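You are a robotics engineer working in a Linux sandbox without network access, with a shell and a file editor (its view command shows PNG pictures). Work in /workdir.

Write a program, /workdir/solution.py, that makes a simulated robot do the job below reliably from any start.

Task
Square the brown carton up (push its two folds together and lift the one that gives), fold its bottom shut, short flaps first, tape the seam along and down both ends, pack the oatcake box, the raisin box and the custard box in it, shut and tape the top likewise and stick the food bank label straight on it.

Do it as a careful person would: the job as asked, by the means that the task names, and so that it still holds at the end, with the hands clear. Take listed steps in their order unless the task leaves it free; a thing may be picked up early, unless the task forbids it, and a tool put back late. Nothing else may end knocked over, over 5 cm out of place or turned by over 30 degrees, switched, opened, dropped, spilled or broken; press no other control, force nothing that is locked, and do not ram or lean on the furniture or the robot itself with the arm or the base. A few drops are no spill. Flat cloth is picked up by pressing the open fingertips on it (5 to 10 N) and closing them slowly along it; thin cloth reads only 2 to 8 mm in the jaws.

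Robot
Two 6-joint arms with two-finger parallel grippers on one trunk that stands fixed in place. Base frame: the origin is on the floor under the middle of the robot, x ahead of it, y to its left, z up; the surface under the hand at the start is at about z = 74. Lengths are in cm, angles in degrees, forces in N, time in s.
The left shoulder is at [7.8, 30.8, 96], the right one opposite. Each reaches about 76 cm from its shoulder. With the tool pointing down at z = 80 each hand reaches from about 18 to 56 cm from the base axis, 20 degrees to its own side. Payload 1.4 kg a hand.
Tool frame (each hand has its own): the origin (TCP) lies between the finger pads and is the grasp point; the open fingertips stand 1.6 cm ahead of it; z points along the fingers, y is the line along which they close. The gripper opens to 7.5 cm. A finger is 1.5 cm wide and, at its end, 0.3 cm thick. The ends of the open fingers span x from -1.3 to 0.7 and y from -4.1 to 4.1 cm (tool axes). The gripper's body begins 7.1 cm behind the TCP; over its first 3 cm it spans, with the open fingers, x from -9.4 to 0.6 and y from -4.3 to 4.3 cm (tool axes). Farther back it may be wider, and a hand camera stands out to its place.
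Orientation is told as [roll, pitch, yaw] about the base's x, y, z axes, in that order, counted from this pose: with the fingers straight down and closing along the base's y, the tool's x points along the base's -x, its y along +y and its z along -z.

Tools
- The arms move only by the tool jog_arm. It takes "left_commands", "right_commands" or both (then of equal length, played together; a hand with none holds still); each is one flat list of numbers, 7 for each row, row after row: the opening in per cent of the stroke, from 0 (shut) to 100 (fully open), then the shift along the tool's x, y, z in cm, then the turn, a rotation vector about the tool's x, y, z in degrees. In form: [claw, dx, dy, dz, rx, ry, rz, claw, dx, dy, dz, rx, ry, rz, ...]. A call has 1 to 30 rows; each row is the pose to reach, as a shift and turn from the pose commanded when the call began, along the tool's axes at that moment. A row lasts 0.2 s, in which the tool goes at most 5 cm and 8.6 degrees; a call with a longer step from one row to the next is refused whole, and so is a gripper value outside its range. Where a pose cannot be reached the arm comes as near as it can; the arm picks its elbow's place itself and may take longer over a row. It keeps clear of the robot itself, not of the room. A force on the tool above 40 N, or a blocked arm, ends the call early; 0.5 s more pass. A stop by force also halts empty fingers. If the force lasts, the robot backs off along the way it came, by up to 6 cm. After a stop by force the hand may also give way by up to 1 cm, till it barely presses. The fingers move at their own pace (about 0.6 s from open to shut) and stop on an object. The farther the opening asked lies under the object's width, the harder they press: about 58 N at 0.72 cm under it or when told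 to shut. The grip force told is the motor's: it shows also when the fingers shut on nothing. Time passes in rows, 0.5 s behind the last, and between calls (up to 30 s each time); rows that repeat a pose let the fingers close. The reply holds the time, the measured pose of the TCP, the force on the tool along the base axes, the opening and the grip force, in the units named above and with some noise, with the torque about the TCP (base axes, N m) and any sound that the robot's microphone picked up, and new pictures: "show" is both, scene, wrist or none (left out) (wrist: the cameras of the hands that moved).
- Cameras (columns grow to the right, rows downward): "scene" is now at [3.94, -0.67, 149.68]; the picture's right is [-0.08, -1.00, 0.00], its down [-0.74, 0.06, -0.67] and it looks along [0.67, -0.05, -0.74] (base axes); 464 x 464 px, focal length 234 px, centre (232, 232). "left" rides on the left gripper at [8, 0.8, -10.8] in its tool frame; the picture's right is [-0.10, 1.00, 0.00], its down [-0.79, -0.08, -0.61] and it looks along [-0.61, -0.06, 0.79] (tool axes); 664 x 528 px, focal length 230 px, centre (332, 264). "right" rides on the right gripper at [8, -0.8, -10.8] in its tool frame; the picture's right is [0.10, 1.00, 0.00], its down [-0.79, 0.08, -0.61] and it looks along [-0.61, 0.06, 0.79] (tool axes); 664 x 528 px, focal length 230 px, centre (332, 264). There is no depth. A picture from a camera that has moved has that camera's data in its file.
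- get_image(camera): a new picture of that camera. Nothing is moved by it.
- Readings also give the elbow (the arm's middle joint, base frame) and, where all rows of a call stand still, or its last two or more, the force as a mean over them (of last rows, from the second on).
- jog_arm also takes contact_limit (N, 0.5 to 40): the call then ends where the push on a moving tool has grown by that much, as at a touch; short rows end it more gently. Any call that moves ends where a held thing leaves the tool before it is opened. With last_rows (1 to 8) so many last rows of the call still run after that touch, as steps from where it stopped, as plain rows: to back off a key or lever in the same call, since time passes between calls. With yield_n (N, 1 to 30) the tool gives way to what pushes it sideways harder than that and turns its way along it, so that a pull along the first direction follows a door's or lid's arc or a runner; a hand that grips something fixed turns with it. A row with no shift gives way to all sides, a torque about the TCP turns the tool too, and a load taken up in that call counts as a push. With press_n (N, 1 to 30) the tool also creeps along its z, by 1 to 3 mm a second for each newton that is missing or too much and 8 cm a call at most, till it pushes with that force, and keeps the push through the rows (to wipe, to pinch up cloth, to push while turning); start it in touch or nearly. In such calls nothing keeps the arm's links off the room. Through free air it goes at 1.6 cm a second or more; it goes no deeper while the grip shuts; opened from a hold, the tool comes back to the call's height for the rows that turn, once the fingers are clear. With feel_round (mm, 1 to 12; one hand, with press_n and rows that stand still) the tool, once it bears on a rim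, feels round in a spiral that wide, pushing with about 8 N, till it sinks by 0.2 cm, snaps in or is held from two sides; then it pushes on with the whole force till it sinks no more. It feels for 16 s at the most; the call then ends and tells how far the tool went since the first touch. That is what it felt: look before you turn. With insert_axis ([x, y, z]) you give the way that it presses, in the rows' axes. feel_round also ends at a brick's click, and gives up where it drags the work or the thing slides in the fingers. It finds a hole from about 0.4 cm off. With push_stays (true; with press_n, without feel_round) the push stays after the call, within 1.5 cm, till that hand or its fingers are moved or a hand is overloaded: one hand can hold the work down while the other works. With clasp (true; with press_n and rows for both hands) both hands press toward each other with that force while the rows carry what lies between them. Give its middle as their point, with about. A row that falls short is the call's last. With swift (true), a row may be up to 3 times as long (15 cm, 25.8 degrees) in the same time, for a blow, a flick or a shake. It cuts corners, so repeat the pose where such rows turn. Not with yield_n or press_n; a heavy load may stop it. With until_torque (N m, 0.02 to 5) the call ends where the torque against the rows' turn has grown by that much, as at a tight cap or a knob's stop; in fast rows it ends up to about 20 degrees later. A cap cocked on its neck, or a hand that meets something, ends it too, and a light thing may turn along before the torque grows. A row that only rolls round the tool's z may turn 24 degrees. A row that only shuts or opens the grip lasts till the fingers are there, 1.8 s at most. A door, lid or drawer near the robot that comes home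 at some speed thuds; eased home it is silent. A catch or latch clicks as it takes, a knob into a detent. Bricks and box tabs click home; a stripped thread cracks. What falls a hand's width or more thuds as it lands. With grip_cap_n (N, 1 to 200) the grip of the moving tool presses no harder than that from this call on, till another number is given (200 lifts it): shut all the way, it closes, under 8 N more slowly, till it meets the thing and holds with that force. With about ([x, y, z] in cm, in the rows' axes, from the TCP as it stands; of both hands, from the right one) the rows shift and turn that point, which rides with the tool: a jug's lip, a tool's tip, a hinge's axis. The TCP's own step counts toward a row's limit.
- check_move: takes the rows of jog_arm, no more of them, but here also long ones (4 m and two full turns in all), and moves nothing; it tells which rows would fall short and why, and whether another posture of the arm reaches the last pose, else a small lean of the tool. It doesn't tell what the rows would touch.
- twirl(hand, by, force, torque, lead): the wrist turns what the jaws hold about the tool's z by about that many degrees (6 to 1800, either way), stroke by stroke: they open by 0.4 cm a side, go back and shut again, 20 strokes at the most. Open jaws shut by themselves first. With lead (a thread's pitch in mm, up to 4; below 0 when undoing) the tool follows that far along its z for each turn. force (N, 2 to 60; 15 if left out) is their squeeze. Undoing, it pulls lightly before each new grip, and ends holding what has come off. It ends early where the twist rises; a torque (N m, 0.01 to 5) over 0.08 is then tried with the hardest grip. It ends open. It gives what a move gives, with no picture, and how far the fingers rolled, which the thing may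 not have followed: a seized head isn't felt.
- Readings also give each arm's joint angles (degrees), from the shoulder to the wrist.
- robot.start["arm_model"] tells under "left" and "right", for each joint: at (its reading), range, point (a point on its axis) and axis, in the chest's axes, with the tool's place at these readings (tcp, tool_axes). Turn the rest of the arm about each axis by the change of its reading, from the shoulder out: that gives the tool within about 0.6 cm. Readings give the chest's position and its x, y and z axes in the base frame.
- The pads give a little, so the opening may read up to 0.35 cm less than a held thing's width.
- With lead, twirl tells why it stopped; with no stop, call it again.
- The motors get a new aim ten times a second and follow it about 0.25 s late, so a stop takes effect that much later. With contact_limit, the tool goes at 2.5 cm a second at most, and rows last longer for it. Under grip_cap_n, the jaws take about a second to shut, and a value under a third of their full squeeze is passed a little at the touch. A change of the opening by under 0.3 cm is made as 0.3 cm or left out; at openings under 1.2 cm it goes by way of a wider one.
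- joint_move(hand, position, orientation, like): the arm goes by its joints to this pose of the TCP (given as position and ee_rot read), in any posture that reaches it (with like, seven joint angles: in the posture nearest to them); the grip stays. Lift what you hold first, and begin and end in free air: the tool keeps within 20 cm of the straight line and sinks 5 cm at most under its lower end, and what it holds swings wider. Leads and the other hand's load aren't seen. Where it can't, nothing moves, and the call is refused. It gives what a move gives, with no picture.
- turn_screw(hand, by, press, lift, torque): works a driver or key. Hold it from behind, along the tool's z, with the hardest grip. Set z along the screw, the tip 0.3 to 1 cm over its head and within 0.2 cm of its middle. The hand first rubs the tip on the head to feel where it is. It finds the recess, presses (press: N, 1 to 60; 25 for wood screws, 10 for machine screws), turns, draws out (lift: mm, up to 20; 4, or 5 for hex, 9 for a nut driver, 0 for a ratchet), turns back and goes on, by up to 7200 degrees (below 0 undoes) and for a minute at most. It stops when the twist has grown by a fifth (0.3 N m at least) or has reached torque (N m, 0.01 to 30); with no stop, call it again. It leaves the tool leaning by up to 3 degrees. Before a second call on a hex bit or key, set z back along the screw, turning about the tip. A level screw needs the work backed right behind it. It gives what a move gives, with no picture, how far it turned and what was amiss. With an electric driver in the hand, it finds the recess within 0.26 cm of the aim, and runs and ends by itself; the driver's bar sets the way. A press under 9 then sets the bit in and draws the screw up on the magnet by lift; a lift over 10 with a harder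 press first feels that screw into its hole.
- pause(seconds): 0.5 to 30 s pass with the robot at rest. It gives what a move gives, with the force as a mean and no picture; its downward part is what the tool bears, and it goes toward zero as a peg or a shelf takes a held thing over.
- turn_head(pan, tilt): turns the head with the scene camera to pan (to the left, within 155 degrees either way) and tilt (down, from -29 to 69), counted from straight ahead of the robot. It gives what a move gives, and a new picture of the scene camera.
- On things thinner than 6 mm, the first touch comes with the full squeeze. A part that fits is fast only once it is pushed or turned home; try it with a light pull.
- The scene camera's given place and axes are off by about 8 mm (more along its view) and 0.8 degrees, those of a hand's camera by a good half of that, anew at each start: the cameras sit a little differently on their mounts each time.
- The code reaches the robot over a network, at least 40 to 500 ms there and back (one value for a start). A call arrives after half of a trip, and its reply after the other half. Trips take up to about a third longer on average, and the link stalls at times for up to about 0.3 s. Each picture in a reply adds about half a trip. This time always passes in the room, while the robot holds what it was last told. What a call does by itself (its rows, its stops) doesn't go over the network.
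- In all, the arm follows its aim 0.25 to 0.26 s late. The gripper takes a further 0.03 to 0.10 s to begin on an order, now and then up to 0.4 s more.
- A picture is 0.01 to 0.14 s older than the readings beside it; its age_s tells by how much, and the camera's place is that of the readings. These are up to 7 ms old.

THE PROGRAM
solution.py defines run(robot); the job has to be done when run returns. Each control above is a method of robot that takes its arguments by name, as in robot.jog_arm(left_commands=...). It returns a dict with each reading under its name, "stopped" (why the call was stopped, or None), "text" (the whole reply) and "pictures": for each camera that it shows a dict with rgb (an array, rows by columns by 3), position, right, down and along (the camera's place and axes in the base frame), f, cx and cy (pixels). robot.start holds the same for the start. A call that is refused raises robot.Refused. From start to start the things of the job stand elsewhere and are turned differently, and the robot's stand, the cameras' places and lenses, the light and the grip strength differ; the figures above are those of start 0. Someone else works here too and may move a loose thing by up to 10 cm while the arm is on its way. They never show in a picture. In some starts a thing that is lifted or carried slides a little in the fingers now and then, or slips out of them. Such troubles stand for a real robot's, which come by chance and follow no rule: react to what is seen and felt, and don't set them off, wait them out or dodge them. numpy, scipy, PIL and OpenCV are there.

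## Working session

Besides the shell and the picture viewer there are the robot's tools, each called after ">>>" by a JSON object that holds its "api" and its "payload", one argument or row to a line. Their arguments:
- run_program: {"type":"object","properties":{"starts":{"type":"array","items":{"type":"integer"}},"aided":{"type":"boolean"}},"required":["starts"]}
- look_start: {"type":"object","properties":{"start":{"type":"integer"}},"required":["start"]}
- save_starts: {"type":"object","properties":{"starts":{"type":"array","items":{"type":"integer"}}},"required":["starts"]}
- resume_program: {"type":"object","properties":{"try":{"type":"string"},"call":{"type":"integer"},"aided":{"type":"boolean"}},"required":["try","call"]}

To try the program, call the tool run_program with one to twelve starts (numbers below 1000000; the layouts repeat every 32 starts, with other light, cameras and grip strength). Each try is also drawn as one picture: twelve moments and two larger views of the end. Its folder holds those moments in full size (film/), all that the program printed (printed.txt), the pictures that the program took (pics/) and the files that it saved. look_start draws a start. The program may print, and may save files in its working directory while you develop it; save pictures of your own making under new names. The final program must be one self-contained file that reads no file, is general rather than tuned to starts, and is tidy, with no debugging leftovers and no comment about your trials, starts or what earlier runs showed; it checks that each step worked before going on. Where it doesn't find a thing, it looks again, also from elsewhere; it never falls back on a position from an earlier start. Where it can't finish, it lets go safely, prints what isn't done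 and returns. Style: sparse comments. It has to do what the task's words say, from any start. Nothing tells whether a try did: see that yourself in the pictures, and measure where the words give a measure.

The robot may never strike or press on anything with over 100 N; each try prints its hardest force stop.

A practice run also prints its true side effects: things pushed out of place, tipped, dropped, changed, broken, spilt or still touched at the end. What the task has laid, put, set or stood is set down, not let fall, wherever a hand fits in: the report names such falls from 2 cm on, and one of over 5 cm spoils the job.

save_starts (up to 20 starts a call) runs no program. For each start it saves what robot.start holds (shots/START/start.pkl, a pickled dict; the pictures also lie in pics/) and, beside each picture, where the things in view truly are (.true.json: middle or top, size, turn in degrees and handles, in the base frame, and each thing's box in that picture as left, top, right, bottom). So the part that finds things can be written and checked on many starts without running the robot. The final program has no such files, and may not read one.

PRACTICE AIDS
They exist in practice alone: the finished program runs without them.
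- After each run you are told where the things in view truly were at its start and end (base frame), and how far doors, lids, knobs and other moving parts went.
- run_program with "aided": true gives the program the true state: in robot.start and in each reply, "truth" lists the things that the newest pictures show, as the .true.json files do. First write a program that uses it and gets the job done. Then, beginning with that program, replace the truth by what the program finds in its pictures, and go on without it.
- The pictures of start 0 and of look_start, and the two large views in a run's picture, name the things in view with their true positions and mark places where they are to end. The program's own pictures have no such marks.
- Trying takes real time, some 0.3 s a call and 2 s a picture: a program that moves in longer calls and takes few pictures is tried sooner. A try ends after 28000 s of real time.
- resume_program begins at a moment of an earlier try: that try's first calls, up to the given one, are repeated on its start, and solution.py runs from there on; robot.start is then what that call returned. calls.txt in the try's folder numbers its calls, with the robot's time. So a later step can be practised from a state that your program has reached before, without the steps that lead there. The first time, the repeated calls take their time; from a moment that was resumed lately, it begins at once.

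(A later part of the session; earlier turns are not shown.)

```bash
cd /workdir && sed -n 331,640p src/job.py
```

```text
        self.travel(aim(-1.6, 5), over.but(Z * 8))
        self.confirm_carton()
        self.go(aim(-1.6, -0.8), over.but(-Z * 0.6), step=1.2)
        z, floor = (self.arm[h].point()[2] - TABLE for h in HANDS)
        self.go(aim(-1.6, z, 11))
        bare, x, up = self.left.point()[2], 1.0, np.interp(flat.foot[1], [-24, -16], [0.3, 0.45])
        for _ in range(5):
            self.left.way_out = [aim(x, z + 0.7), aim(x - 2.5, z + 2), aim(x - 2.5, 7)]
            self.go([aim(x - 2.6, z + up + 0.4), aim(x - 1.8, z + up), aim(x, z + up)], step=0.5)
            height = self.left.point()[2] - TABLE - z
            self.go(aim(x, z + 0.35, 11))
            thickness = self.left.point()[2] - bare
            note(self, 'pin', height, thickness)
            if 0.12 < thickness < 0.55:
                hold = hold.but(p=self.left.aim.p)
                self.go(hold, turn=3)
                self.left.way_out = [hold.but(flat.W @ A(*by), f=Z * 0) for by in ((0, 0, 0.4), (-2, 0, 1.7), (-3, 0, 7))]
                note(self, 'pinned', hold.f)
                return floor
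            self.go([aim(x, z + 2), aim(x - 2.6, z + 2)], step=1)
            x, up = x + 0.8 * (thickness < 0.55), up - height + (0.7 if thickness < 0.55 else 0.85)
        raise Trouble('found no hold on the lower layer')

    def see_fold(self, flat):
        """The carton's outline when flat, and how far its wall stands up, with the hands on it."""
        guesses = flat, Block(flat.at(0, 7.6), flat.yaw, TUBE)
        carton, self.form = self.likeliest(self.look(), (FLAT_FORM, TUBE_FORM), guesses) or (None, self.form)
        if carton is None:
            raise Trouble('lost sight of the carton')
        self.things['carton'] = carton
        note(self, 'carton')
        return unfolded(carton, self.form)

    def square_up(self):
        flat, angle = unfolded(self.find_carton(FLAT_FORM, TUBE_FORM), self.form)
        if angle > 85:
            return
        if self.form is FLAT_FORM:
            self.lay_out()
            flat = self.things['carton']
        floor = self.pin(flat)
        flat, angle = self.see_fold(flat)
        self.go(right=[raise_aim(flat, floor + 0.25, max(angle - 20, 0), out) for out in (2, -2.4)], step=0.6)
        touch = (self.right.aim.p - self.right.point()) @ flat.W @ Y - 2 if angle < 5 else 0
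        note(self, 'under', touch)
        self.go(right=[raise_aim(flat, floor, max(a, angle - 20), touch * (1 - a / 90), 6 if a < 5 else 4.5)
                       for a in (0, 3, 10, 20, 30, 45, 60)], step=1.2)
        note(self, 'raised')
        if self.see_fold(flat)[1] < 40:
            raise Trouble('the fold did not come up')
        bend = 139
        for _ in range(3):
            self.go(right=[raise_aim(flat, floor, a, 0, 4) for a in np.linspace(75, bend, 6)], step=1.2)
            note(self, 'bent', bend)
            self.wait(8)
            self.go(right=[raise_aim(flat, floor, a, 1) for a in (bend - 10, 112, 100)] + [raise_aim(flat, floor, 88, 5)], step=1.5)
            angle = self.see_fold(flat)[1]
            if not 55 < angle < 88:
                break
            bend = min(bend + (91 - angle) * 1.5, 152)
        self.go(right=self.right.aim.but((0, -3, 3)))
        self.leave('left')
        if unfolded(self.find_carton(FLAT_FORM, TUBE_FORM), self.form)[1] < 84:
            raise Trouble('the carton is not square')

    def tip_up(self, lying, spot):
        """Takes the lying carton by its upper near flap, draws it upright and carries it to the spot."""
        near = Block(lying.at(spot.foot[0] - lying.at(lying.size[0] / 2 + WIDE)[0]), lying.yaw, lying.size)
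        goal = Block(spot.at(-lying.size[0] / 2 - WIDE - 1), spot.yaw, lying.size)
        way = [upend_aim(lying, 0, 50, -3, grip=100).but((0, -3, 2)), upend_aim(lying, 0, 45, -2.5, 0, 100), upend_aim(lying, 0, up=0, grip=100)]
        self.travel(right=way[0])
        self.confirm_carton()
        self.right.way_out, self.right.loose = way[::-1], True
        self.go(right=way[1:], step=2)
        self.go(right=[upend_aim(lying, 0, up=0, grip=45), upend_aim(lying, 10, grip=32), upend_aim(lying, 20, grip=20)], step=1.5)
        self.go(right=upend_aim(lying, 20), hold=4, grip_cap_n=20)
        note(self, 'pinched', self.right.width)
        if not 0.1 < self.right.width < 1:
            raise Trouble('missed the flap')
        self.right.way_out, self.right.loose = [upend_aim(near, 70, 55, -4, grip=100)], False
        self.go(right=[upend_aim(blend(lying, near, min((a - 20) / 40, 1)), a, up=a / 55) for a in range(27, 91, 9)], step=2, turn=3)
        note(self, 'stood')
        self.right.way_out = []
        start, end = (upend_aim(place, 90, up=2.6) for place in (near, goal))
        self.go(right=[start, end.but(Y * np.clip(end.p[1] - start.p[1], -2, 2)), end], step=1.2, turn=3)
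        note(self, 'carried')
        self.go(right=[upend_aim(goal, 90, up=0.3), upend_aim(goal, 90, up=0.3, grip=50)], step=1, hold=2)
        self.go(right=[upend_aim(goal, 90, 60, -5, grip=70), upend_aim(goal, 90, 50, -6, grip=70).but((-2, -3, 0))], step=1.5)

    def stand_up(self, hinge, form):
        def lying():
            carton = self.find_carton(form, upright)
            right = upright if self.sight.open_above(carton) else form
            if self.form is not right:
                self.find_carton(right)
            return self.things['carton'] if right is form else None

        upright = standing(hinge, 0, 0, 0)
        for _ in range(4):
            carton = lying()
            if carton is None:
                self.hinge = hinge
                return
            if abs(carton.yaw) > 20 or self.slack('right', [upend_aim(carton, 0, up=0, grip=100)], 'carton') < -0.5:
                self.swing(A(max(43, self.edge + 14), -4, TABLE), -carton.yaw, True)
            else:
                self.tip_up(carton, self.spot)
                self.expect(self.spot, upright)
        raise Trouble('the carton did not stand up')

    # ------------------------------------------------------------ moving the carton

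    def clasp(self, aim, force):
        """Brings both fingertips onto opposite walls; returns how far out of their aims they bear."""
        self.travel(*(aim(h, 3.5, 0).but(Z * 2.5) for h in HANDS))
        self.confirm_carton()
        self.both(lambda h: aim(h, 1.5, 0), step=2)
        self.steady(*HANDS)
        self.both(lambda h: [aim(h, 0, 0), aim(h, -0.3, min(force, 4))], step=0.7)
        out = np.mean([(self.arm[h].point() - aim(h, 0, 0).p) @ (aim(h, 1, 0).p - aim(h, 0, 0).p) for h in HANDS])
        note(self, 'clasp', round(out, 2))
        if abs(out) > 1.2:
            raise Trouble('the fingers did not meet the walls')
        return out

    def swing(self, goal, turn, lying=False):
        """Holds two opposite walls between shut fingertips, slides the carton and turns it as far as the arms allow."""
        def aim(h, out, f, t=0, up=0):
            centre = carton.foot + (goal - carton.foot) * t + Z * ((LYING[2] if lying else self.hinge) - 2.8 + up)
            return clasp_aim(centre, way + by * t, reach, h, 40 if carton.size[2] < self.hinge + 6 else 48, out, f, lead * (t > 0))

        carton = self.things['carton']
        pairs = [(90 + wrap(carton.yaw + offset, 180), reach) for offset, reach in ((0, LONG), (90, WIDE))[:2 - lying]]
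        strokes = [(np.clip(way + turn, 45, 135) - way, way, reach) for way, reach in pairs if abs(way - 90) < 53 or lying]
        by, way, reach = min(strokes, key=lambda s: abs(turn - s[0]))
        lead, force = np.clip(by / 5, -1, 1) * (0.3 + 0.55 * len(self.packed)), 2.5 if self.limp else 5 + 0.7 * len(self.packed)
        out = self.clasp(aim, force)
        self.both(lambda h: [aim(h, out, force, t) for t in np.linspace(0, 1, 9)], step=1, hold=1)
        note(self, 'swung')
        self.both(lambda h: [aim(h, out, 0, 1), aim(h, 2, 0, 1), aim(h, 2.5, 0, 1, 3)], step=1)
        self.expect(Block(goal, carton.yaw + by, carton.size))

    def shove(self, by):
        """Pushes the carton away, or draws it nearer, by the two ends of a long wall."""
        carton, way = self.things['carton'], np.sign(by)
        goal = Block(carton.foot + X * by, 0, carton.size)
        self.travel(*(shove_aim(carton, h, way, 3).but((0, 2 * SIDE[h], 2)) for h in HANDS))
        self.confirm_carton()
        self.both(lambda h: shove_aim(carton, h, way, 1.5), step=2)
        self.steady(*HANDS)
        push = X * way * 0.5 * len(self.packed)
        self.both(lambda h: [shove_aim(place, h, way).but(f=push) for place in (carton, goal)], step=0.7, hold=1)
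        self.both(lambda h: [shove_aim(goal, h, way, 1.5), shove_aim(goal, h, way, 2).but((0, 4 * SIDE[h], 3))], step=1.5)
        self.expect(goal)

    def position(self, place=None, taped_end=False):
        """Brings the standing carton square onto its place; if asked, with its taped end to the left."""
        for _ in range(9):
            carton, goal = self.find_carton(), (place or self.spot).foot
            turn, off = -carton.yaw, carton.foot - goal
            if taped_end and self.sight.taped(carton, self.hinge + 0.3, -1) > self.sight.taped(carton, self.hinge + 0.3, 1) + 0.3:
                turn = (turn + 200) % 360 - 20 if abs(turn) < 20 else wrap(turn + 180)
            if abs(turn) > 8 or abs(off[1]) > 3:
                self.swing(goal, turn)
            elif not max(-1.6, self.edge + 8 - goal[0]) < off[0] < np.clip(42 - goal[0], 1.6, 3):
                self.shove(-off[0])
            else:
                return carton
        raise Trouble('the carton does not come into place')

    def topple(self):
        """Lets the shut carton down on its far side, pivoting between two fingertips."""
        def aim(h, out, f, angle=0):
            return topple_aim(carton, edge, h, angle, out, f)

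        carton = self.find_carton(standing(UPTURNED))
        if self.sight.taped(carton, UPTURNED + 0.3, 1) < 0.3:
            return
        carton, edge = self.position(), self.spot.at(-6)
        out = self.clasp(aim, 6)
        self.both(lambda h: [aim(h, out, 6, a) for a in range(0, 91, 10)], step=1, hold=2)
        note(self, 'toppled')
        self.both(lambda h: [aim(h, out, 0, 90), aim(h, 2, 0, 90), aim(h, 3.5, 0, 90).but(Z * 3)], step=1)
        self.expect(Block(edge + X * LYING[0] / 2, 0, LYING), LYING_FORM)
        carton = self.find_carton(LYING_FORM)
        if self.sight.taped(carton, LYING[2], 1) > 0.3:
            raise Trouble('the carton did not tip over')

    # ------------------------------------------------------------ flaps

    def touch_flaps(self, aims, confirm=True):
        """Brings fingertips onto flaps; aims gives their poses by how far off the card they are."""
        self.travel(**aims(3))
        if confirm:
            self.confirm_carton()
        self.go(**aims(1.5))
        self.steady(*aims(0))
        self.go(**aims(0), step=1)

    def crease(self, carton, long, hands, angles, brace=None):
        """Folds flaps, matching the fingers' push to how far they lag; a hand that braces the carton feels it slide."""
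        others = {h: arm.aim.but(p=arm.point()) for h, arm in self.arm.items() if h not in hands and arm.aim.f.any()}
        push, resist, slide, down, across = 5.5 if long else 4, 0, 0, dict.fromkeys(hands, 0), carton.W @ X
        for angle in angles:
            for _ in range(5 if angle < 70 else 3):
                aims = {h: flap_aim(carton, self.hinge, h, long, angle, 0, push, down[h]) for h in hands}
                sideways = sum(aim.f for aim in aims.values()) * (0.6, 0.6, 0) + across * resist
                self.go(**{h: aim.but(across * np.clip(slide, -1, 1)) for h, aim in aims.items()},
                        **{h: aim.but(f=aim.f - sideways) for h, aim in others.items()}, step=1)
                slide = (self.arm[brace].point() - others[brace].p) @ across if brace else 0
                off = {h: self.arm[h].point(aim.at) - aim.p - across * slide for h, aim in aims.items()}
                lag = np.mean([flap_axes(carton, h, long, angle)[0] @ off[h] for h in hands])
                note(self, 'crease' if long else 'crs', angle, round(lag, 2), round(push, 1), round(resist, 1), A(*down.values()), 'brown carton')
                push, resist = np.clip(push + 1.8 * lag, 2, 12 if long else 7), np.clip(resist + 2 * slide, -5, 5)
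                for h in hands:
                    down[h] = np.clip(down[h] + 1.5 * (off[h][2] - lag * sin(angle)), -2 * max(cos(angle), 0), 3)
                if lag < 0.45:
                    break
            if not -5 < lag < 2:
                raise Trouble('a flap does not follow the finger')

    def leave_flaps(self, carton, long, angles):
        self.go(**{h: [flap_aim(carton, self.hinge, h, long, a, 1.5) for a in np.linspace(angle - 12, 45, 5)] for h, angle in angles.items()}, step=1.5)

    def fold_short(self):
        """Bends the short flaps well past level, so that they stay down; boxes inside stop the right one."""
        carton, before = self.position(), self.form
        deep = ['left'] if self.packed else HANDS
        self.touch_flaps(lambda out: {h: flap_aim(carton, self.hinge, h, False, 0, out) for h in HANDS})
        self.crease(carton, False, HANDS, (14, 24, 34, 46, 60, 75, 92))
        self.crease(carton, False, deep, (110, 130, 147, 159))
        self.wait(4)
        self.leave_flaps(carton, False, {h: 159 if h in deep else 92 for h in HANDS})
        self.both(lambda h: flap_aim(carton, self.hinge, h, False, 40, 4), step=2)
        note(self, 'short')
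        self.find_carton(standing(self.hinge, 90, 0, 0), before)
        if self.form is before:
            raise Trouble('a short flap still stands')
        self.limp = False

    def long_flaps(self):
        """Finds the carton, and by how much each hand's flap is folded: the near one is the left hand's."""
        forms = {standing(self.hinge, 90, near, far): far for near, far in product((0, 25, 53), repeat=2)}
        carton = self.find_carton(*forms)
        note(self, 'flaps', self.sight.near_flap(carton, self.hinge), forms[self.form])
        return {'left': self.sight.near_flap(carton, self.hinge), 'right': forms[self.form]}

    def fold_far(self, carton, start):
        """The right hand folds the empty carton's far flap while the left one braces the near wall."""
        def flap(*more):
            return flap_aim(carton, self.hinge, 'right', True, *more)

        def wall(*more):
            return flap_aim(carton, self.hinge, 'left', True, 0, *more).but(carton.W @ A(0, -5, -7.3))

        self.touch_flaps(lambda out: {'left': wall(out), 'right': flap(start, out)})
        self.go(wall(0, 1))
        self.crease(carton, True, ['right'], [a for a in LONG_STEPS if a > start], 'left')
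        self.go(wall(0), flap(90, 0, 9))
        self.wait(4)
        self.leave_flaps(carton, True, {'right': 90})
        self.go(wall(3), self.right.aim.but((-1, -6, 3)), step=2)

    def fold_near(self, carton, start):
        """The left hand folds the near flap while the right one holds the carton down by the far one."""
        def press(z, f=0):
            return Aim(carton.at(2.8 + min(z, 3) ** 2 / 9, -4, self.hinge + z), carton.W @ lean(90, 32), f=-Z * f, grip=0)

        self.touch_flaps(lambda out: {'left': flap_aim(carton, self.hinge, 'left', True, start, out + 0.7), 'right': press(4 + out)})
        self.go(right=[press(2, 3), press(0.4, 8), press(0.4, 15)], step=1)
        self.crease(carton, True, ['left'], [a for a in LONG_STEPS if a > start], 'right')
        self.go(flap_aim(carton, self.hinge, 'left', True, 90, 0, 9), press(0.4, 9))
        self.wait(4)
        self.leave_flaps(carton, True, {'left': 90})
        self.go(self.left.aim.but((0, 3, 3)), [press(0.4), press(7), press(7).but(-Y * 5)], step=1.5)

    def fold_packed(self, carton, start):
        """The right hand keeps its short flap down under the near flap; the left then steadies the carton on that one."""
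        def flap(hand):
            return lambda out: {hand: flap_aim(carton, self.hinge, hand, True, start[hand], out)}

        def short(*more):
            return flap_aim(carton, self.hinge, 'right', False, *more).but(carton.W @ X * 2.6, R=carton.W @ lean(90, 32), at=TIP, grip=0)

        aside = Block(carton.at(0, 5), carton.yaw, carton.size)
        self.touch_flaps(lambda out: {**flap('left')(out), 'right': short(45, out)})
        self.go(right=[short(70, 0, 2), short(95, 0, 11)], step=1)
        self.crease(carton, True, ['left'], [a for a in LONG_STEPS[:8] if a > start['left']])
        self.go(right=[short(85), short(50, 3), short(30, 5)], step=1.5)
        self.crease(carton, True, ['left'], LONG_STEPS[8:])
        self.leave_flaps(carton, True, {'left': 90})
        self.go([flap_aim(aside, self.hinge, 'left', True, *more) for more in ((45, 1.5), (56,), (74, 0, 3), (90, 0, 11))], step=1.2)
        self.touch_flaps(flap('right'), False)
        self.crease(carton, True, ['right'], [a for a in LONG_STEPS if a > start['right']])
        self.go(flap_aim(aside, self.hinge, 'left', True, 90, 0, 9), flap_aim(carton, self.hinge, 'right', True, 90, 0, 9))
        self.wait(4)
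        self.leave_flaps(carton, True, {'right': 90})
        self.leave_flaps(aside, True, {'left': 90})
        self.go(self.left.aim.but((0, 3, 4)), self.right.aim.but((-1, -6, 3)))

    def fold_long(self):
        for _ in range(4):
            folded = self.long_flaps()
            if min(folded.values()) > 30:
                return
            carton, start = self.position(), {h: np.clip(angle - 12, 0, 40) for h, angle in folded.items()}
            if self.packed:
                self.fold_packed(carton, start)
            elif folded['right'] < 30:
                self.fold_far(carton, start['right'])
```

```bash
cd /workdir && sed -n 641,920p src/job.py
```

```text
            else:
                self.fold_near(carton, start['left'])
            note(self, 'short')
        raise Trouble('a long flap still stands')

    def hold(self, carton):
        """Presses both long flaps shut under the left hand's open jaws."""
        above = carton.size[2] - self.hinge
        self.travel(hold_aim(carton, self.hinge, above + 3))
        self.confirm_carton()
        self.steady('left')
        self.go([hold_aim(carton, self.hinge, min(z, above), f) for z, f in ((4, 0), (2, 3), (0.4, 8), (0.4, 15))], step=1)
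        note(self, 'held')
        if abs(self.left.point()[2] - self.left.aim.p[2]) > 1.3:
            raise Trouble('the flaps do not lie flat')
        self.things['carton'] = Block(carton.foot, carton.yaw, (*carton.size[:2], self.hinge + 0.3))

    # ------------------------------------------------------------ tape

    def confirm_gun(self, gun):
        return self.unmoved('tape gun', gun, self.peer('right').gun(Block(gun.at(6), 0, (36, 36, 6))), 2.5)

    def swivel_gun(self, to):
        """Slides and turns the gun on the table toward a place, as far as the wrist allows."""
        def within_reach(t, turn):
            return all(swivel_aim(blend(gun, to, k, 360), turn).joints('right')[1] > 2 for k in np.linspace(0, t, 9))

        gun = self.things['gun']
        share, turn = next((way for way in product((1, 0.75, 0.5, 0.25), (0, 180)) if within_reach(*way)), (0, 0))
        if not share:
            raise Trouble('the tape gun is out of reach')
        way = [blend(gun, to, t, 360) for t in np.linspace(0, share, 5)]
        self.travel(right=swivel_aim(gun, turn, 8, 100))
        self.confirm_gun(gun)
        self.go(right=swivel_aim(gun, turn), step=2)
        self.go(right=swivel_aim(gun, turn, 0, 0), hold=3, grip_cap_n=200)
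        if not 1.5 < self.right.width < 3.6:
            raise Trouble('missed the tape gun')
        self.go(right=[swivel_aim(place, turn, 0.5) for place in way] + [swivel_aim(way[-1], turn)], step=1, turn=3)
        self.go(right=swivel_aim(way[-1], turn, 0, 100), hold=2)
        self.go(right=swivel_aim(way[-1], turn, 8))
        self.things['gun'] = way[-1]
        self.survey()

    def gun_slack(self, gun):
        return self.slack('right', [gun_aim(gun, up) for up in (0, 8)], 'gun')

    def gun_station(self, gun):
        """The nearest place for the gun where the hand can take it the way it tapes with."""
        places = [Gun(gun.foot + (x, y, 0), yaw) for x, y, yaw in product(range(-10, 7, 2), range(-10, 11, 2), range(20, 61, 5))]
        others = self.blocks('gun')[1:] + [Block(self.spot.foot, 0, (40, 54, 10))]
        for place in sorted(places, key=lambda g: norm(g.at(9.5) - gun.at(9.5)) + abs(g.yaw - gun.yaw) / 6):
            if place.at(-9)[0] > self.edge and self.gun_slack(place) > 3.5 and min(b.gap(place.rim()) for b in others) > 2:
                return place
        raise Trouble('no place to take the tape gun from')

    def ready_gun(self):
        self.survey()
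        self.gun_home = self.gun_home or self.things['gun']
        for _ in range(4):
            if self.gun_slack(self.things['gun']) < 1:
                self.swivel_gun(self.gun_station(self.things['gun']))

    def stow_gun(self):
        """Leaves the gun as it was found."""
        for _ in range(3):
            self.survey()
            gun, home = self.things['gun'], self.gun_home
            if norm(gun.at(9.5) - home.at(9.5)) < 2 and abs(gun.yaw - home.yaw) < 10:
                return
            self.swivel_gun(home)
        raise Trouble('the tape gun is not back in its place')

    def take_gun(self):
        gun = self.things['gun']
        self.travel(right=gun_aim(gun, 8))
        self.go(right=gun_aim(gun, 3.5))
        seen = self.confirm_gun(gun)
        self.go(right=gun_aim(seen, 3))
        self.steady('right')
        self.go(right=gun_aim(seen), step=1.2)
        self.go(right=gun_aim(seen, grip=0), hold=4, grip_cap_n=200)
        note(self, 'gun', self.right.width)
        if not 1.5 < self.right.width < 3.6:
            raise Trouble('missed the tape gun')
        place = seen if self.gun_slack(gun) > 2 else self.gun_station(gun)
        del self.things['gun']
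        self.right.held = np.column_stack([(GUN_BALLS[:, :3] - HANDLE) @ GUN_GRIP, GUN_BALLS[:, 3]])
        self.right.load, self.put_down = (4.5, GUN_GRIP.T @ X * 8), lambda: self.set_gun(place)
        self.go(right=gun_aim(seen, 10, 0), step=2)
        note(self, 'gunup', 'red tape gun', self.right.p)
        return place

    def set_gun(self, place):
        self.travel(right=gun_aim(place, 9, 0), step=3, turn=6)
        note(self, 'gundown', 'red tape gun', self.right.p, self.right.width)
        self.go(right=[gun_aim(place, 3, 0), gun_aim(place, 0.5, 0)], step=1.2)
        self.right.held = self.right.load = self.put_down = None
        self.go(right=gun_aim(place, 0.2, 0), step=1)
        self.go(right=gun_aim(place, 0.2), hold=3)
        self.things['gun'] = place
        self.go(right=gun_aim(place, 8), step=2)

    def run_tape(self, carton):
        """Lays tape up the right end wall and along the seam to just past its middle."""
        def aim(*more):
            return roller_aim(carton, self.hinge, roller, *more)

        def roll(y, z, fy=0, fz=0, **options):
            self.go(hold_aim(carton, self.hinge, 0.4, 15, 0.6 * fy), aim(y, z, fy, fz), step=0.7, **options)
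            at = carton.W.T @ (self.right.point(roller) - carton.at(z=self.hinge))
            note(self, 'roll', round(y, 1), round(z, 1), fy, fz, at)
            return at[1:]

        roller, low, off = GUN_GRIP.T @ (ROLLER - HANDLE), max(-6.5, 5 - self.hinge), -LONG - 5
        self.travel(right=aim(off, 4.2), step=3, turn=6)
        self.steady('right')
        sight = self.peer('left')
        seen = sight.roller(carton, self.hinge, off)
        note(self, 'roller', seen is not None and seen - self.right.point(roller), float(sight.dbg))
        if seen is None:
            raise Trouble('the tape gun sits askew in the hand')
        roller = self.right.R.T @ (seen - self.right.p)
        self.go(right=aim(off + 0.7, low), step=2)
        self.steady('right')
        self.right.way_out = [aim(off, 0), aim(off - 1, 5)]
        for y in np.arange(off + 3, off + 9, 0.8):
            wall = roll(y, low, hold=1)[0]
            if y - wall > 1.3:
                break
        else:
            raise Trouble('the roller did not meet the wall')
        pressed = min(roll(wall, low, 6.5)[0], wall + 1)
        roll(pressed, low, 6.5)
        roll(pressed, -1, 6.5)
        for z in np.arange(-0.2, 4.5, 0.6):
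            y, top = roll(wall, z, 2.5)
            if y > wall + 1.8:
                break
        else:
            raise Trouble('the roller did not get over the edge')
        top = min(top, 1.6)
        roll(wall + 2.8, top - 0.3, 0, -2)
        for y in (2.6, 2.4):
            top = roll(wall + y, top - 0.3, 0, -7.5)[1] + 0.2
        if top < -0.7:
            raise Trouble('the roller slipped off the edge')
        self.right.way_out = []
        roll(wall + 14.4, top, 0.9, -7.5)
        self.go(right=[aim(wall + 14.4, top), aim(wall + 13, top + 4), aim(wall + 4, top + 6)], step=1.2)

    def tape_end(self, second):
        self.ready_gun()
        carton = self.position(taped_end=second)
        self.hold(carton)
        place = self.take_gun()
        self.run_tape(carton)
        self.set_gun(place)
        self.go([hold_aim(carton, self.hinge, 0.4), hold_aim(carton, self.hinge, 5)], step=1.2)
        self.travel(REST['left'], inspect_aim(carton, self.hinge))
        down, before = self.peer('right').tape_down(carton, self.hinge), self.form
        carton = self.find_carton(standing(self.hinge), before)
        along = min(self.sight.taped(carton, self.hinge + 0.3, side) for side in (-1, 1)[:1 + second])
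        note(self, 'taped', along, down)
        if along < 0.9 or down < 3:
            self.expect(carton, before)
            raise Trouble('the tape does not cover the seam and the end')
        self.expect(carton, standing(self.hinge))

    # ------------------------------------------------------------ packing

    def pack(self, name):
        self.position()
        options = pack_grasps(name)
        if not self.grasps(name, options) and self.park(name):
            self.position()
        if not self.grasps(name, options):
            raise Trouble(f'no hold on the {name}')
        carton = self.things['carton']
        aims = pack_way(carton, BOXES[name], len(self.packed))
        self.lift_box(name, self.grasps(name, options)[0])
        self.travel(aims[0], step=3)
        self.steady('left')
        self.confirm_carton()
        for i, aim in enumerate(aims[1:]):
            self.left.way_out = aims[i::-1]
            self.go(aim, step=1.2)
            note(self, 'pack', name)
        short = self.left.p[2] - aims[-1].p[2]
        if len(self.packed) == 1 and short > 1.2:  # a finger stands on the first box: edge that one aside
            self.go([aims[-1].but(carton.W @ A(x, 0, short + z)) for x, z in ((0, 0), (-1.8, 0), (-1.8, 0.8), (0, 0.8))] + aims[-1:], step=0.8)
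            note(self, 'pack', name, 'aside')
        self.release(1)
        self.leave('left')
        note(self, 'pack', name)
        if not self.peer('left').patches(name, Block(carton.foot, carton.yaw, (15, 22, 8)), 8, 2):
            raise Trouble(f'the {name} is not in the carton')
        self.packed.append(name)

    # ------------------------------------------------------------ label

    def take_label(self):
        """Pinches the end that overhangs the feeder and peels the label off; returns the hand and its tilt."""
        def rating(hand, tilt):
            way = [label_aim(label, hand, *at, 50, tilt) for at in ((-3, 2), (1.4, -0.7), (2.3, 0.7), (-2, 12))]
            return min(self.slack(hand, way, 'feeder'), 2.5) - tilt / 50

        self.find_label(True)
        label = self.label
        hand, tilt = max(product(HANDS, (48, 55, 62, 68)), key=lambda way: rating(*way) - (way[1] < 55))
        self.travel(**{hand: label_aim(label, hand, -3, 2, 50, tilt)})
        label = self.unmoved('label', label, self.peer(hand).label_again(label, self.arm[hand].R), 2.5)
        self.one(hand, label_aim(label, hand, -1.2, 0.9, 50, tilt))
        self.steady(hand)
        self.one(hand, label_aim(label, hand, 1.4, -0.7, 50, tilt), step=1)
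        self.arm[hand].loose = True
        self.one(hand, label_aim(label, hand, 1.8, -0.1, 12, tilt), hold=2)
        self.one(hand, label_aim(label, hand, 2.3, 0.7, 0, tilt), hold=5, grip_cap_n=15)
        note(self, 'pinch', hand, tilt, 'food bank label')
        self.one(hand, [label_aim(label, hand, 1.7, 4, 0, tilt), label_aim(label, hand, -2, 12, 0, tilt)], step=1.5)
        self.arm[hand].held = np.array([[0, 0, 4, 4], [0, 1.5 * SIDE[hand], 8.5, 4]])
        return hand, tilt

    def stick_label(self):
        limit = self.things['feeder'].corners()[:, 0].min() - 21
        carton = self.position(Block((max(min(39, limit), self.edge + 9, 33), -1, TABLE), 0, LABEL))
        hand, tilt = self.holder = self.holder or self.take_label()
        other, s = HANDS[hand == 'left'], SIDE[hand]
        hover, goal = (Block(carton.at(x, s * y, UPRIGHT + 0.2), carton.yaw, LABEL) for x, y in ((-2.5, 5), (2.6, 0)))
        self.travel(**{hand: stick_aim(hover, hand, tilt, -3, 11)})
        self.steady(hand)
        self.confirm_carton()
        end = Block(hover.at(0, -5.5 * s, 3), hover.yaw, LABEL)
        seen = self.sight.label_end(end, s)
        note(self, 'over', 'food bank label', carton.yaw, seen and seen.foot - end.foot, seen and seen.yaw)
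        self.arm[hand].held = self.holder = None
        if seen is None:
            self.arm[hand].loose = False
            raise Trouble('the label is not in the hand')
        place = goal
        self.one(hand, stick_aim(place, hand, tilt, -3, 10.5))
        self.steady(hand)
        self.one(hand, [stick_aim(place, hand, tilt, -9.7 * (1 - cos(a)), 0.7 + 9.7 * sin(a)) for a in (48, 36, 24, 12, 0)], step=0.8)
        note(self, 'laid', 'food bank label')
        self.travel(**{other: rub_aim(goal, other, 0, 4, 5)})
        self.one(other, [rub_aim(goal, other, 0, *more) for more in ((3.8, 0), (3.8, 0, 6), (3.8, 1), (0.3, 1.5), (0.3, 0), (0.3, 0, 9))], step=1)
        self.one(hand, stick_aim(place, hand, tilt, 0.3, 1.2, 20), hold=3)
        self.one(hand, [stick_aim(place, hand, tilt, 4.5, 1.2, 20), stick_aim(place, hand, tilt, 12, 6, 20)], step=0.8)
        self.arm[hand].loose = False
        self.one(other, [rub_aim(goal, other, 0, 0.3, up) for up in (0, 1.5, 6)], step=1.5)

    def smooth_label(self):
        """Presses the label down all over, and checks that it lies straight."""
        carton = self.position()
        label = self.sight.stuck_label(carton, Block(carton.at(z=UPRIGHT + 0.2), carton.yaw, LABEL))
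        note(self, 'done', 'food bank label', carton.yaw, label and label.foot - carton.foot, label and label.yaw)
        if label is None or abs(wrap(label.yaw - carton.yaw, 180)) > 8:
            raise Trouble('the label does not lie straight on the top')
        self.travel(rub_aim(label, 'left', 0, -3.8, 4))
        self.confirm_carton()
        for y, x in product((-3.8, 0, 3.8), (-2.2, 2.2)):
            self.go([rub_aim(label, 'left', x, y, *more) for more in ((1.5,), (0,), (0, 6), (0,), (1.5,))], step=1.5)
        self.go(self.left.aim.but(Z * 4))

    def plan(self):
        def shut(end):
            return [(f'fold the {end} short flaps', self.fold_short), (f'fold the {end} long flaps', self.fold_long),
                    (f'tape one end of the {end}', self.tape_end, False), (f'tape the other end of the {end}', self.tape_end, True)]

        return [('find the things', self.begin), ('clear the table', self.clear_table), ('make room', self.make_room),
                ('square the carton up', self.square_up), ('stand it on end', self.stand_up, UPTURNED, TUBE_FORM), *shut('bottom'),
                ('tip it over', self.topple), ('stand it upright', self.stand_up, UPRIGHT, LYING_FORM),
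                *((f'pack the {name}', self.pack, name) for name in BOXES), *shut('top'),
                ('stick the label on', self.stick_label), ('press the label down', self.smooth_label), ('put the tape gun back', self.stow_gun)]
```

```bash
cd /workdir && cat src/bot.py src/poses.py
```

```text
# ---------------------------------------------------------------- motion

HANDS = ('left', 'right')
TCP, TIP = A(0, 0, 0), A(-0.1, 0, 1.6)
CLEAR = 3.0


class Trouble(Exception):
    pass


class Aim:
    """Where the tool point `at` is to be, the tool's axes, the force it exerts and the grip."""

    def __init__(self, p, R, at=TIP, f=(0, 0, 0), grip=None):
        self.p, self.R, self.at, self.f, self.grip = A(*p), R, A(*at), A(*f), grip

    def point(self, at):
        return self.p + self.R @ (at - self.at)

    def but(self, by=(0, 0, 0), **changes):
        aim = Aim(**{**vars(self), **changes})
        aim.p = aim.p + A(*by)
        return aim

    def joints(self, hand):
        return ik(hand, self.point(TCP), self.R)


REST = {hand: Aim((17, 47 * s, 101), lean(55 * s, 8), TCP) for hand, s in SIDE.items()}


class Arm:
    def __init__(self, hand, reading):
        self.hand, self.load, self.held, self.loose, self.way_out = hand, None, None, False, []
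        self.grip = 100 if reading[hand + '_grip_width'] > 7 else 0
        self.read(reading)
        self.settle()

    def read(self, reading):
        hand = self.hand
        self.p, self.R = A(*reading[hand + '_position']), rpy(*reading[hand + '_ee_rot'])
        self.force, self.width = A(*reading[hand + '_force']), reading[hand + '_grip_width']

    def settle(self):
        self.sent = self.p, self.R
        self.aim = Aim(self.p, self.R, TCP, grip=self.grip)
        self.q, self.play, self.trim = self.aim.joints(self.hand)[0], np.zeros(6), np.zeros(6)

    def point(self, at=None):
        return self.p + self.R @ (self.aim.at if at is None else at)

    def command(self, aim):
        """The pose to ask for, so that the soft joints come to rest at the aim."""
        q = aim.joints(self.hand)[0]
        self.play = np.clip(self.play + (q - self.q) / 0.12, -1, 1)
        self.trim = self.trim * np.exp(-norm(q - self.q) / 40)
        self.q, self.aim, self.grip = q, aim, aim.grip
        ask = q + self.play * FRICTION + self.trim + give(self.hand, q, aim.p, aim.f)
        if self.load:
            ask += give(self.hand, q, aim.point(self.load[1]), self.load[0] * Z)
        return fk(self.hand, np.clip(ask, LIMITS[:, 0] + 0.7, LIMITS[:, 1] - 0.7))


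def between(hand, a, b, t, swing):
    f = a.f + (b.f - a.f) * t
    if swing:
        qa, qb = a.joints(hand)[0], b.joints(hand)[0]
        p, R = fk(hand, qa + (qb - qa) * t)
        return Aim(p + R @ b.at, R, b.at, f, b.grip)
    start = a.point(b.at)
    return Aim(start + (b.p - start) * t, a.R @ rotv(logr(a.R.T @ b.R) * t), b.at, f, b.grip)


def span(a, b, step, turn):
    return max(norm(b[0] - a[0]) / step, norm(logr(a[1].T @ b[1])) / turn)


class Body:
    def __init__(self, robot):
        self.robot, self.last = robot, robot.start
        self.arm = {hand: Arm(hand, robot.start) for hand in HANDS}
        self.left, self.right = self.arm['left'], self.arm['right']

    def blocks(self):
        return [Block((60, 0, 64), 0, (90, 200, 10))]

    def take(self, reply):
        self.last = reply
        for arm in self.arm.values():
            arm.read(reply)
        return reply

    def move(self, left=None, right=None, step=4.0, turn=7.5, hold=0, swing=False, **options):
        """Runs the hands through their aims together; False if the robot stopped short."""
        ways = {h: list(w) if isinstance(w, (list, tuple)) else [w]
                for h, w in zip(HANDS, (left, right)) if w is not None}
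        rows = {h: [] for h in ways}
        for k in range(max(map(len, ways.values()))):
            legs, count = {}, 1
            for h, way in ways.items():
                a, b = self.arm[h].aim, way[min(k, len(way) - 1)]
                b = b.but(grip=a.grip) if b.grip is None else b
                poses = [between(h, a, b, t, swing) for t in np.linspace(0, 1, 5 if swing else 2)]
                poses = [(m.point(TCP), m.R) for m in poses]
                length = sum(span(p, q, step, turn) for p, q in zip(poses, poses[1:]))
                legs[h], count = (a, b), max(count, int(np.ceil(max(length, norm(b.f - a.f) / 2.5))))
            for i in range(1, count + 1):
                for h, (a, b) in legs.items():
                    rows[h].append((*self.arm[h].command(between(h, a, b, i / count, swing)), b.grip))
        return self.play({h: r + r[-1:] * hold for h, r in rows.items()}, **options)

    def play(self, rows, **options):
        queue, at = [], {h: self.arm[h].sent for h in rows}
        for row in zip(*rows.values()):
            row = dict(zip(rows, row))
            count = int(max(span(at[h], row[h], 4.9, 8.4) for h in row)) + 1
            for t in np.arange(1, count + 1) / count:
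                queue.append({h: (at[h][0] + (p - at[h][0]) * t, at[h][1] @ rotv(logr(at[h][1].T @ R) * t), grip)
                              for h, (p, R, grip) in row.items()})
            at = row
        for i in range(0, len(queue), 30):
            part, commands = queue[i:i + 30], {}
            for h in rows:
                p, R = self.arm[h].sent
                commands[h + '_commands'] = [float(v) for row in part for v in
                                             (row[h][2], *(R.T @ (row[h][0] - p)), *logr(R.T @ row[h][1]))]
                self.arm[h].sent = part[-1][h][:2]
            try:
                reply = self.take(self.robot.jog_arm(**commands, **options))
            except self.robot.Refused:
                reply = {'stopped': 'refused', 'text': ''}
            lost = re.search(r'row (\d+) \((\w+) hand\): the held thing left', reply['text'])
            if lost and self.arm[lost[2]].loose:
                return self.play_on(queue[i + int(lost[1]) - 1:], **options)
            short = re.findall(r'short by ([\d.]+) cm and ([\d.]+) degrees', reply['text'])
            if reply['stopped'] or any(float(cm) > 1 or float(degrees) > 5 for cm, degrees in short):
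                for h in HANDS if reply['stopped'] else rows:
                    self.arm[h].settle()
                return False
        return True

    def play_on(self, queue, **options):
        """The jaws can't tell whether they hold paper or loose card, so such a stop means nothing."""
        rows = {h: [row.get(h, (*arm.sent, arm.grip)) for row in queue] for h, arm in self.arm.items()}
        for arm in self.arm.values():
            arm.sent = arm.p, arm.R
        return self.play(rows, **options)

    def steady(self, *hands, within=0.15, tries=3):
        """Trims the joints of hands in free air until the readings meet the aims."""
        for _ in range(tries):
            rows = {}
            for h in hands:
                arm = self.arm[h]
                if norm(arm.point(arm.aim.at) - arm.aim.p) > within:
                    error = arm.q - ik(h, arm.p, arm.R)[0]
                    off = np.abs(error) > 0.1
                    arm.trim = arm.trim + np.where(off & (arm.play * error > 0), np.clip(error, -3, 3), 0)
                    arm.play = np.where(off, np.sign(error), arm.play)
                    rows[h] = [(*arm.command(arm.aim), arm.grip)]
            if not rows or not self.play(rows):
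                break

    def shape(self, hand, q):
        arm = self.arm[hand]
        s = balls(hand, q, arm.grip * 0.075)
        if arm.held is None:
            return s
        p, R = fk(hand, q)
        return np.vstack([s, np.column_stack([p + arm.held[:, :3] @ R.T, arm.held[:, 3]])])

    def leeway(self, q, hands):
        s = {h: self.shape(h, q[h]) for h in HANDS}
        moving = np.vstack([s[h] for h in hands])
        return min(apart(*s.values()) - 1, off_plate(moving) + 1, *(b.gap(moving) for b in self.blocks()))

    def routes(self, start, goal):
        def raised(q, by, hands):
            return {h: q[h] + A(0, -by, 0, 0, 0, 0) * (h in hands) for h in HANDS}

        both = [h for h in HANDS if goal[h] is not start[h]]
        rest = {h: REST[h].joints(h)[0] if h in both else start[h] for h in HANDS}
        stops = [[]] + [[{**start, h: goal[h]}] for h in both if len(both) == 2] + [[rest], [rest, {**goal, 'left': rest['left']}]]
        for middle in stops:
            for up, down in ((0, 0), (0, 10), (10, 0), (10, 10), (10, 22), (22, 10), (22, 22), (35, 35)):
                way = [start, *middle, goal]
                path = [start]
                for a, b in zip(way, way[1:]):
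                    hands = [h for h in HANDS if a[h] is not b[h]]
                    path += [raised(a, up, hands)] * (up > 0) + [raised(b, down, hands)] * (down > 0) + [b]
                yield path

    def travel(self, left=None, right=None, **options):
        """Swings the hands to their aims on a way that keeps clear of everything known."""
        aims = {h: aim for h, aim in zip(HANDS, (left, right)) if aim is not None}
        for h, aim in aims.items():
            self.arm[h].grip = max(self.arm[h].grip, aim.grip or 0)
        start = {h: self.arm[h].q for h in HANDS}
        goal = {**start, **{h: aim.joints(h)[0] for h, aim in aims.items()}}
        ends = [(q, min(self.leeway(q, aims), CLEAR) - 0.4) for q in (start, goal)]
        best = -np.inf, None
        for path in self.routes(start, goal):
            worst = 0
            for a, b in zip(path, path[1:]):
                count = int(max(np.abs(a[h] - b[h]).max() for h in aims) / 4) + 2
                for t in np.arange(1, count + 1) / count:
                    q = {h: a[h] + (b[h] - a[h]) * t for h in HANDS}
                    need = min(CLEAR, *(gap + 0.04 * max(norm(q[h] - end[h]) for h in aims) for end, gap in ends))
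                    worst = min(worst, self.leeway(q, aims) - need)
                    if worst < best[0]:
                        break
            if worst > best[0]:
                best = worst, path
            if worst == 0:
                break
        if best[0] < -2:
            raise Trouble('no free way for the arms')
        ways = {h: [Aim(*fk(h, q[h]), TCP, grip=aim.grip) for q in best[1][1:-1]] + [aim] for h, aim in aims.items()}
        if not self.move(**ways, swing=True, **options):
            raise Trouble('an arm was stopped on its way')

    def rest(self, *hands):
        away = [h for h in hands or HANDS if norm(self.arm[h].q - REST[h].joints(h)[0]) > 1]
        if away:
            self.travel(**{h: REST[h] for h in away})
        for h in away:
            self.align(self.arm[h])

    def align(self, arm):
        """Gives the robot a whole pose again if the rows, which are relative, have drifted off it."""
        if span(arm.sent, (arm.p, arm.R), 1.2, 2.5) > 1:
            note(self, 'align', arm.hand, arm.sent[0] - arm.p, logr(arm.sent[1].T @ arm.R))
            try:
                self.take(self.robot.joint_move(hand=arm.hand, position=arm.sent[0].tolist(), orientation=to_rpy(arm.sent[1]).tolist(),
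                                                like=np.insert(arm.q, 2, 0).tolist()))
            except self.robot.Refused:
                arm.settle()
            note(self, 'align', arm.hand, arm.sent[0] - arm.p, logr(arm.sent[1].T @ arm.R))


# ---------------------------------------------------------------- the things, and the hands' poses on them

TABLE = 74.0
LONG, WIDE, WALL, FLAP = 11.2, 7.7, 10.1, 7.5
FLAT, TUBE, LYING = A(25.2, 37.4, 1.3), A(25.2, 22.8, 15.8), A(17.9, 22.8, 15.8)
UPTURNED, UPRIGHT = 17.7, 10.6
LONG_STEPS = 12, 18, 24, 30, 36, 43, 50, 58, 66, 74, 82, 90
BOXES = {'oatcake box': A(13, 5.6, 4), 'raisin box': A(10, 5.4, 3.6), 'custard box': A(11, 5.5, 4.2)}
LABEL, FEEDER = A(11.4, 7.6, 7.5), A(11.8, 12, 7.5)
HOLDS = {'oatcake box': (-1, -10), 'raisin box': (0, -10), 'custard box': (-2.2, 0)}
GUN_GRIP = frame(A(cos(60), 0, -sin(60)), A(1, 0, 1))
HEAD = {'pan': 0, 'tilt': 69}
LOOKOUT = {hand: Aim((30, 36 * s, 108), lean(-35 * s, 12), TCP, grip=100) for hand, s in SIDE.items()}
HANDLE, HUB, ROLLER = A(2.3, 0, -0.8), A(12.8, 2.7, 0), A(23.4, -3.4, 0)
GUN_BALLS = np.array([[-4, 0, 0, 2.2], [0, 0, 0, 2.2], [4, 0, 0, 2.2], [*HUB, 5.6], [18, -1, 0, 3.5], [*ROLLER, 2]])


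class Gun(Block):
    """The tape gun lying on its side, told by the middle of its handle."""

    def __init__(self, foot, yaw, size=(0, 0, 0)):
        super().__init__(foot, yaw, size)

    def rim(self):
        return np.array([[*self.at(x, y, 2.9), r] for x, y, _, r in GUN_BALLS])

    def gap(self, s):
        return apart(self.rim(), s)


def eased(hand, aim):
    """The aim with the tool leant outward just as far as the arm needs."""
    axis = unit(np.cross(aim.p - A(6, 30 * SIDE[hand], 0), Z))
    leant = (aim.but(R=rotv(axis * tilt) @ aim.R) for tilt in range(0, 46, 3))
    return next((a for a in leant if a.joints(hand)[1] > 3), aim)


def box_aim(box, grasp, up=0, grip=None):
    """grasp: how far the jaws sit from the middle, and their pitch, side lean and turn on the box."""
    shift, pitch, side, turn = grasp
    W = box.W @ rotv(Z * turn)
    R = W @ rpy(side, pitch, 0)
    tcp = W @ A(shift, -side / 60, box.size[2] - 0.4 - abs(side) / 40)
    return Aim(box.at(z=up), R, -R.T @ tcp, grip=grip)


def pack_grasps(name):
    return [(*HOLDS[name], 0, turn) for turn in (0, 180)]


def pack_way(carton, size, count):
    """The jaws' way down between the standing flaps, for the first, second or third box."""
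    z = size[2] + 0.3
    if count == 2:
        return [eased('left', Aim(carton.at(-3.2, -2, z + up), carton.W @ DOWN, TCP)) for up in (20, 15, 11, 6.5, 3.7)]
    x, tilt = ((-3.3, 11), (3.6, -13))[count]
    way = [(0, 1.5, 25, 0), (0, 1.5, 15, 0), (0, 1.5, 9.2, 0), (0.8, -1.1, 9.2, 0), (1, -1.2, 7.2, 2), (1, -2.2, z + 1.8, 10), (1, -2.3, z + 0.4, 10)]
    return [eased('left', Aim(carton.at(x * k, y, h), carton.W @ rotv(Y * tilt * k) @ lean(-90, pitch), TCP)) for k, y, h, pitch in way]


def off_body(hand, aims, margin):
    """The first of the aims that keeps so far from the robot's base plate, or else the last."""
    def gap(aim):
        q = aim.joints(hand)[0]
        return off_plate(balls(hand, q + give(hand, q, aim.p, aim.f), (aim.grip or 0) * 0.075))

    return next((aim for aim in aims if gap(aim) > margin), aims[-1])


def drag_aim(flat, hand, z, f=(0, 0, 0)):
    R = lean(-40, 25) if hand == 'left' else lean(15, 15)
    aim = eased(hand, Aim(flat.at(-2, 14 * SIDE[hand], z), R, f=(0, 0, -6), grip=0))
    return off_body(hand, [aim.but(R=rotv(Y * tilt) @ aim.R) for tilt in range(0, 21, 2)], 2.5).but(f=f)


def pin_aims(flat):
    """The left fingertip on the lower layer's near edge: as it feels its way, and as it holds, leant clear of the rising walls."""
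    def aim(x, f, pitch, side=28, roll=100):
        R = rotv(-Y * pitch) @ rotv(-X * side) @ lean(0, 0, -roll)
        return Aim(flat.at(x - 12.6, 6.3), flat.W @ R, f=flat.W @ A(*f), grip=0)

    holds = [aim(1, (3, 0, -19), *way) for way in ((31,), (29,), (28, 30, 95), (28, 32, 90))]
    return off_body('left', [aim(-1.6, (0, 0, -11), pitch) for pitch in range(26, 8, -2)], 0.9), off_body('left', holds, 0.8)


def raise_aim(flat, floor, angle, out=0, f=0):
    """The right hand's lower finger under the fold that gives, with its wall raised to an angle."""
    up, r = np.interp(angle, [0, 20, 60, 90], [0, 0.8, 1.6, 0]), np.interp(angle, [60, 90], [15, 13.4])
    inward = A(0, sin(angle), cos(angle))
    p = A(np.interp(angle, [45, 100], [-9, 1.5]), -3.75 - r * cos(angle), floor + r * sin(angle))
    p -= inward * (0.35 + out) if angle > 60 else Y * out
    forward = np.interp(flat.at(-10, -18.7)[0], [28, 38], [-8, 22])
    R = rotv(X * np.interp(angle, [0, 30, 80, 140], [48, 45, 25, 20])) @ lean(0, np.interp(angle, [30, 100], [forward, 2]))
    return Aim(flat.at(*p), flat.W @ R, TIP - A(0, 3.8, up), flat.W @ (Y if angle < 90 else inward) * f, 100)


def upend_aim(lying, angle, pitch=None, depth=2.5, up=0.5, grip=0):
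    """The right jaws round the upper near flap, with the carton tipped over its far edge by an angle."""
    length = lying.size[0]
    R = rotv(Y * (pitch or np.clip(angle, 27, 84))) @ frame(A(cos(30), sin(30), 0), A(sin(30), -cos(30), 0))
    return Aim(lying.at(length / 2, 0, up) + lying.W @ rotv(Y * angle) @ A(depth - length, -1.5, 15.4), lying.W @ R, TCP, grip=grip)


def flap_axes(carton, hand, long, angle):
    """A folding flap's outward normal, and the way from its crease to its edge."""
    out = carton.W @ (-X if long else Y) * SIDE[hand]
    return np.array([out * cos(angle) + Z * sin(angle), Z * cos(angle) - out * sin(angle)])


def flap_aim(carton, hinge, hand, long, angle, out=0, push=0, down=0):
    s, axes = SIDE[hand], flap_axes(carton, hand, long, angle)
    if long:
        way = np.interp(carton.foot[0] + carton.yaw * 0.3 + hinge * 0.4, [47, 53], [91, 73])
        out += (s < 0) * 2.3 * cos(way) * max(1 - angle / 45, 0)
        p = carton.at(-s * WIDE, 2 * s - 1 - (hinge == UPRIGHT), hinge) + A(0.5 + out, np.interp(angle, [30, 90], [6, 5.5])) @ axes
        tilt = np.interp(carton.foot[0], [36, 39], [54, 60]) if hinge == UPTURNED else np.interp(angle, [30, 58, 90], [54, 50, 34])
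        R, at = lean(0, tilt) if s > 0 else lean(way, 57), TIP
    else:
        p = carton.at(0, s * LONG, hinge - 0.4) + A(0.3 + out, 5.9) @ axes
        R, at = lean(-s * 90, np.interp(angle, [0, 45, 90, 135, 152], [18, 22, 30, 28, 18])), TIP - X * np.interp(angle, [20, 60], [0.7, 0])
    return Aim(p, carton.W @ R, at, -push * axes[0] - Z * down, 100 * (s > 0 or not long))


def hold_aim(carton, hinge, z, f=0, brace=0):
    return Aim(carton.at(0, 8.3, hinge + z), carton.W @ lean(-90, 34), f=carton.W @ A(0, -brace, -f), grip=100)


def swivel_aim(gun, turn, up=0, grip=None):
    return eased('right', Aim(gun.at(2, 0, 2.9 + up), gun.W @ lean(turn, 0), TCP, grip=grip))


def gun_aim(gun, up=0, grip=100):
    return Aim(gun.at(*HANDLE) + Z * (2.9 + up), gun.W @ GUN_GRIP, TCP, grip=grip)


def roller_aim(carton, hinge, roller, y, z, fy=0, fz=0):
    R = np.column_stack([-Z, -Y, -X]) @ GUN_GRIP
    return Aim(carton.at(0, y, hinge + z), carton.W @ R, roller, carton.W @ A(0, fy, fz), 0)


def inspect_aim(carton, hinge):
    return eased('right', Aim(carton.at(0, -LONG - 11, hinge + 3), carton.W @ lean(90, 55), TCP, grip=100))


def clasp_aim(centre, way, reach, hand, tilt, out=0, f=0, lead=0):
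    """A shut fingertip on the wall whose normal heads `way` (the left hand's), or on the one opposite."""
    outward = SIDE[hand] * A(cos(way), sin(way), 0)
    p = centre + outward * (reach + 0.4 + out) + np.cross(Z, outward) * lead
    return eased(hand, Aim(p, lean(-SIDE[hand] * 74, tilt), f=-outward * f, grip=0))


def shove_aim(carton, hand, way, out=0):
    """A shut fingertip by the end of the near wall (way 1) or the far one (way -1)."""
    s, finger = SIDE[hand], 2.4 if carton.size[2] > 12 else 1.3
    return eased(hand, Aim(carton.at(-way * (WIDE + finger + out), s * 8.3, 7.5), carton.W @ lean(-s * (90 - 6 * way), 52), grip=0))


def topple_aim(carton, edge, hand, angle, out=0, f=0):
    """A shut fingertip as a pivot on an end wall, with the carton tipped over its far edge by an angle."""
    s, k = SIDE[hand], np.interp(angle, [0, 40], [0, 1])
    W = rotv(Z * carton.yaw * (1 - k))
    p = carton.at(WIDE) * (1 - k) + edge * k + W @ rotv(Y * angle) @ A(-12.3, s * (LONG + 0.4 + out), 12)
    return Aim(p, W @ rotv(-Y * 12) @ rotv(-X * 42 * s) @ DOWN, f=-W @ Y * s * f, grip=0)


def label_aim(label, hand, depth, up, grip, tilt):
    return Aim(label.at(depth - 5.7, 0, 7.5 + up), label.W @ lean(0, tilt, 90 * SIDE[hand]), grip=grip)


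def stick_aim(place, hand, tilt, back, up, grip=0):
    s = SIDE[hand]
    return Aim(place.at(0, s * (3.8 + back), up), place.W @ lean(-90 * s, tilt, 90 * s), grip=grip)


def rub_aim(place, hand, x, y, up, f=0):
    s = SIDE[hand]
    return Aim(place.at(x, s * y, up), place.W @ lean(-90 * s, 40), f=-Z * f, grip=0)


def spacing(a, b):
    return min(a.gap(b.rim()), b.gap(a.rim()))


def blend(a, b, t, period=180):
    return type(a)(a.foot + (b.foot - a.foot) * t, a.yaw + wrap(b.yaw - a.yaw, period) * t, a.size)
```

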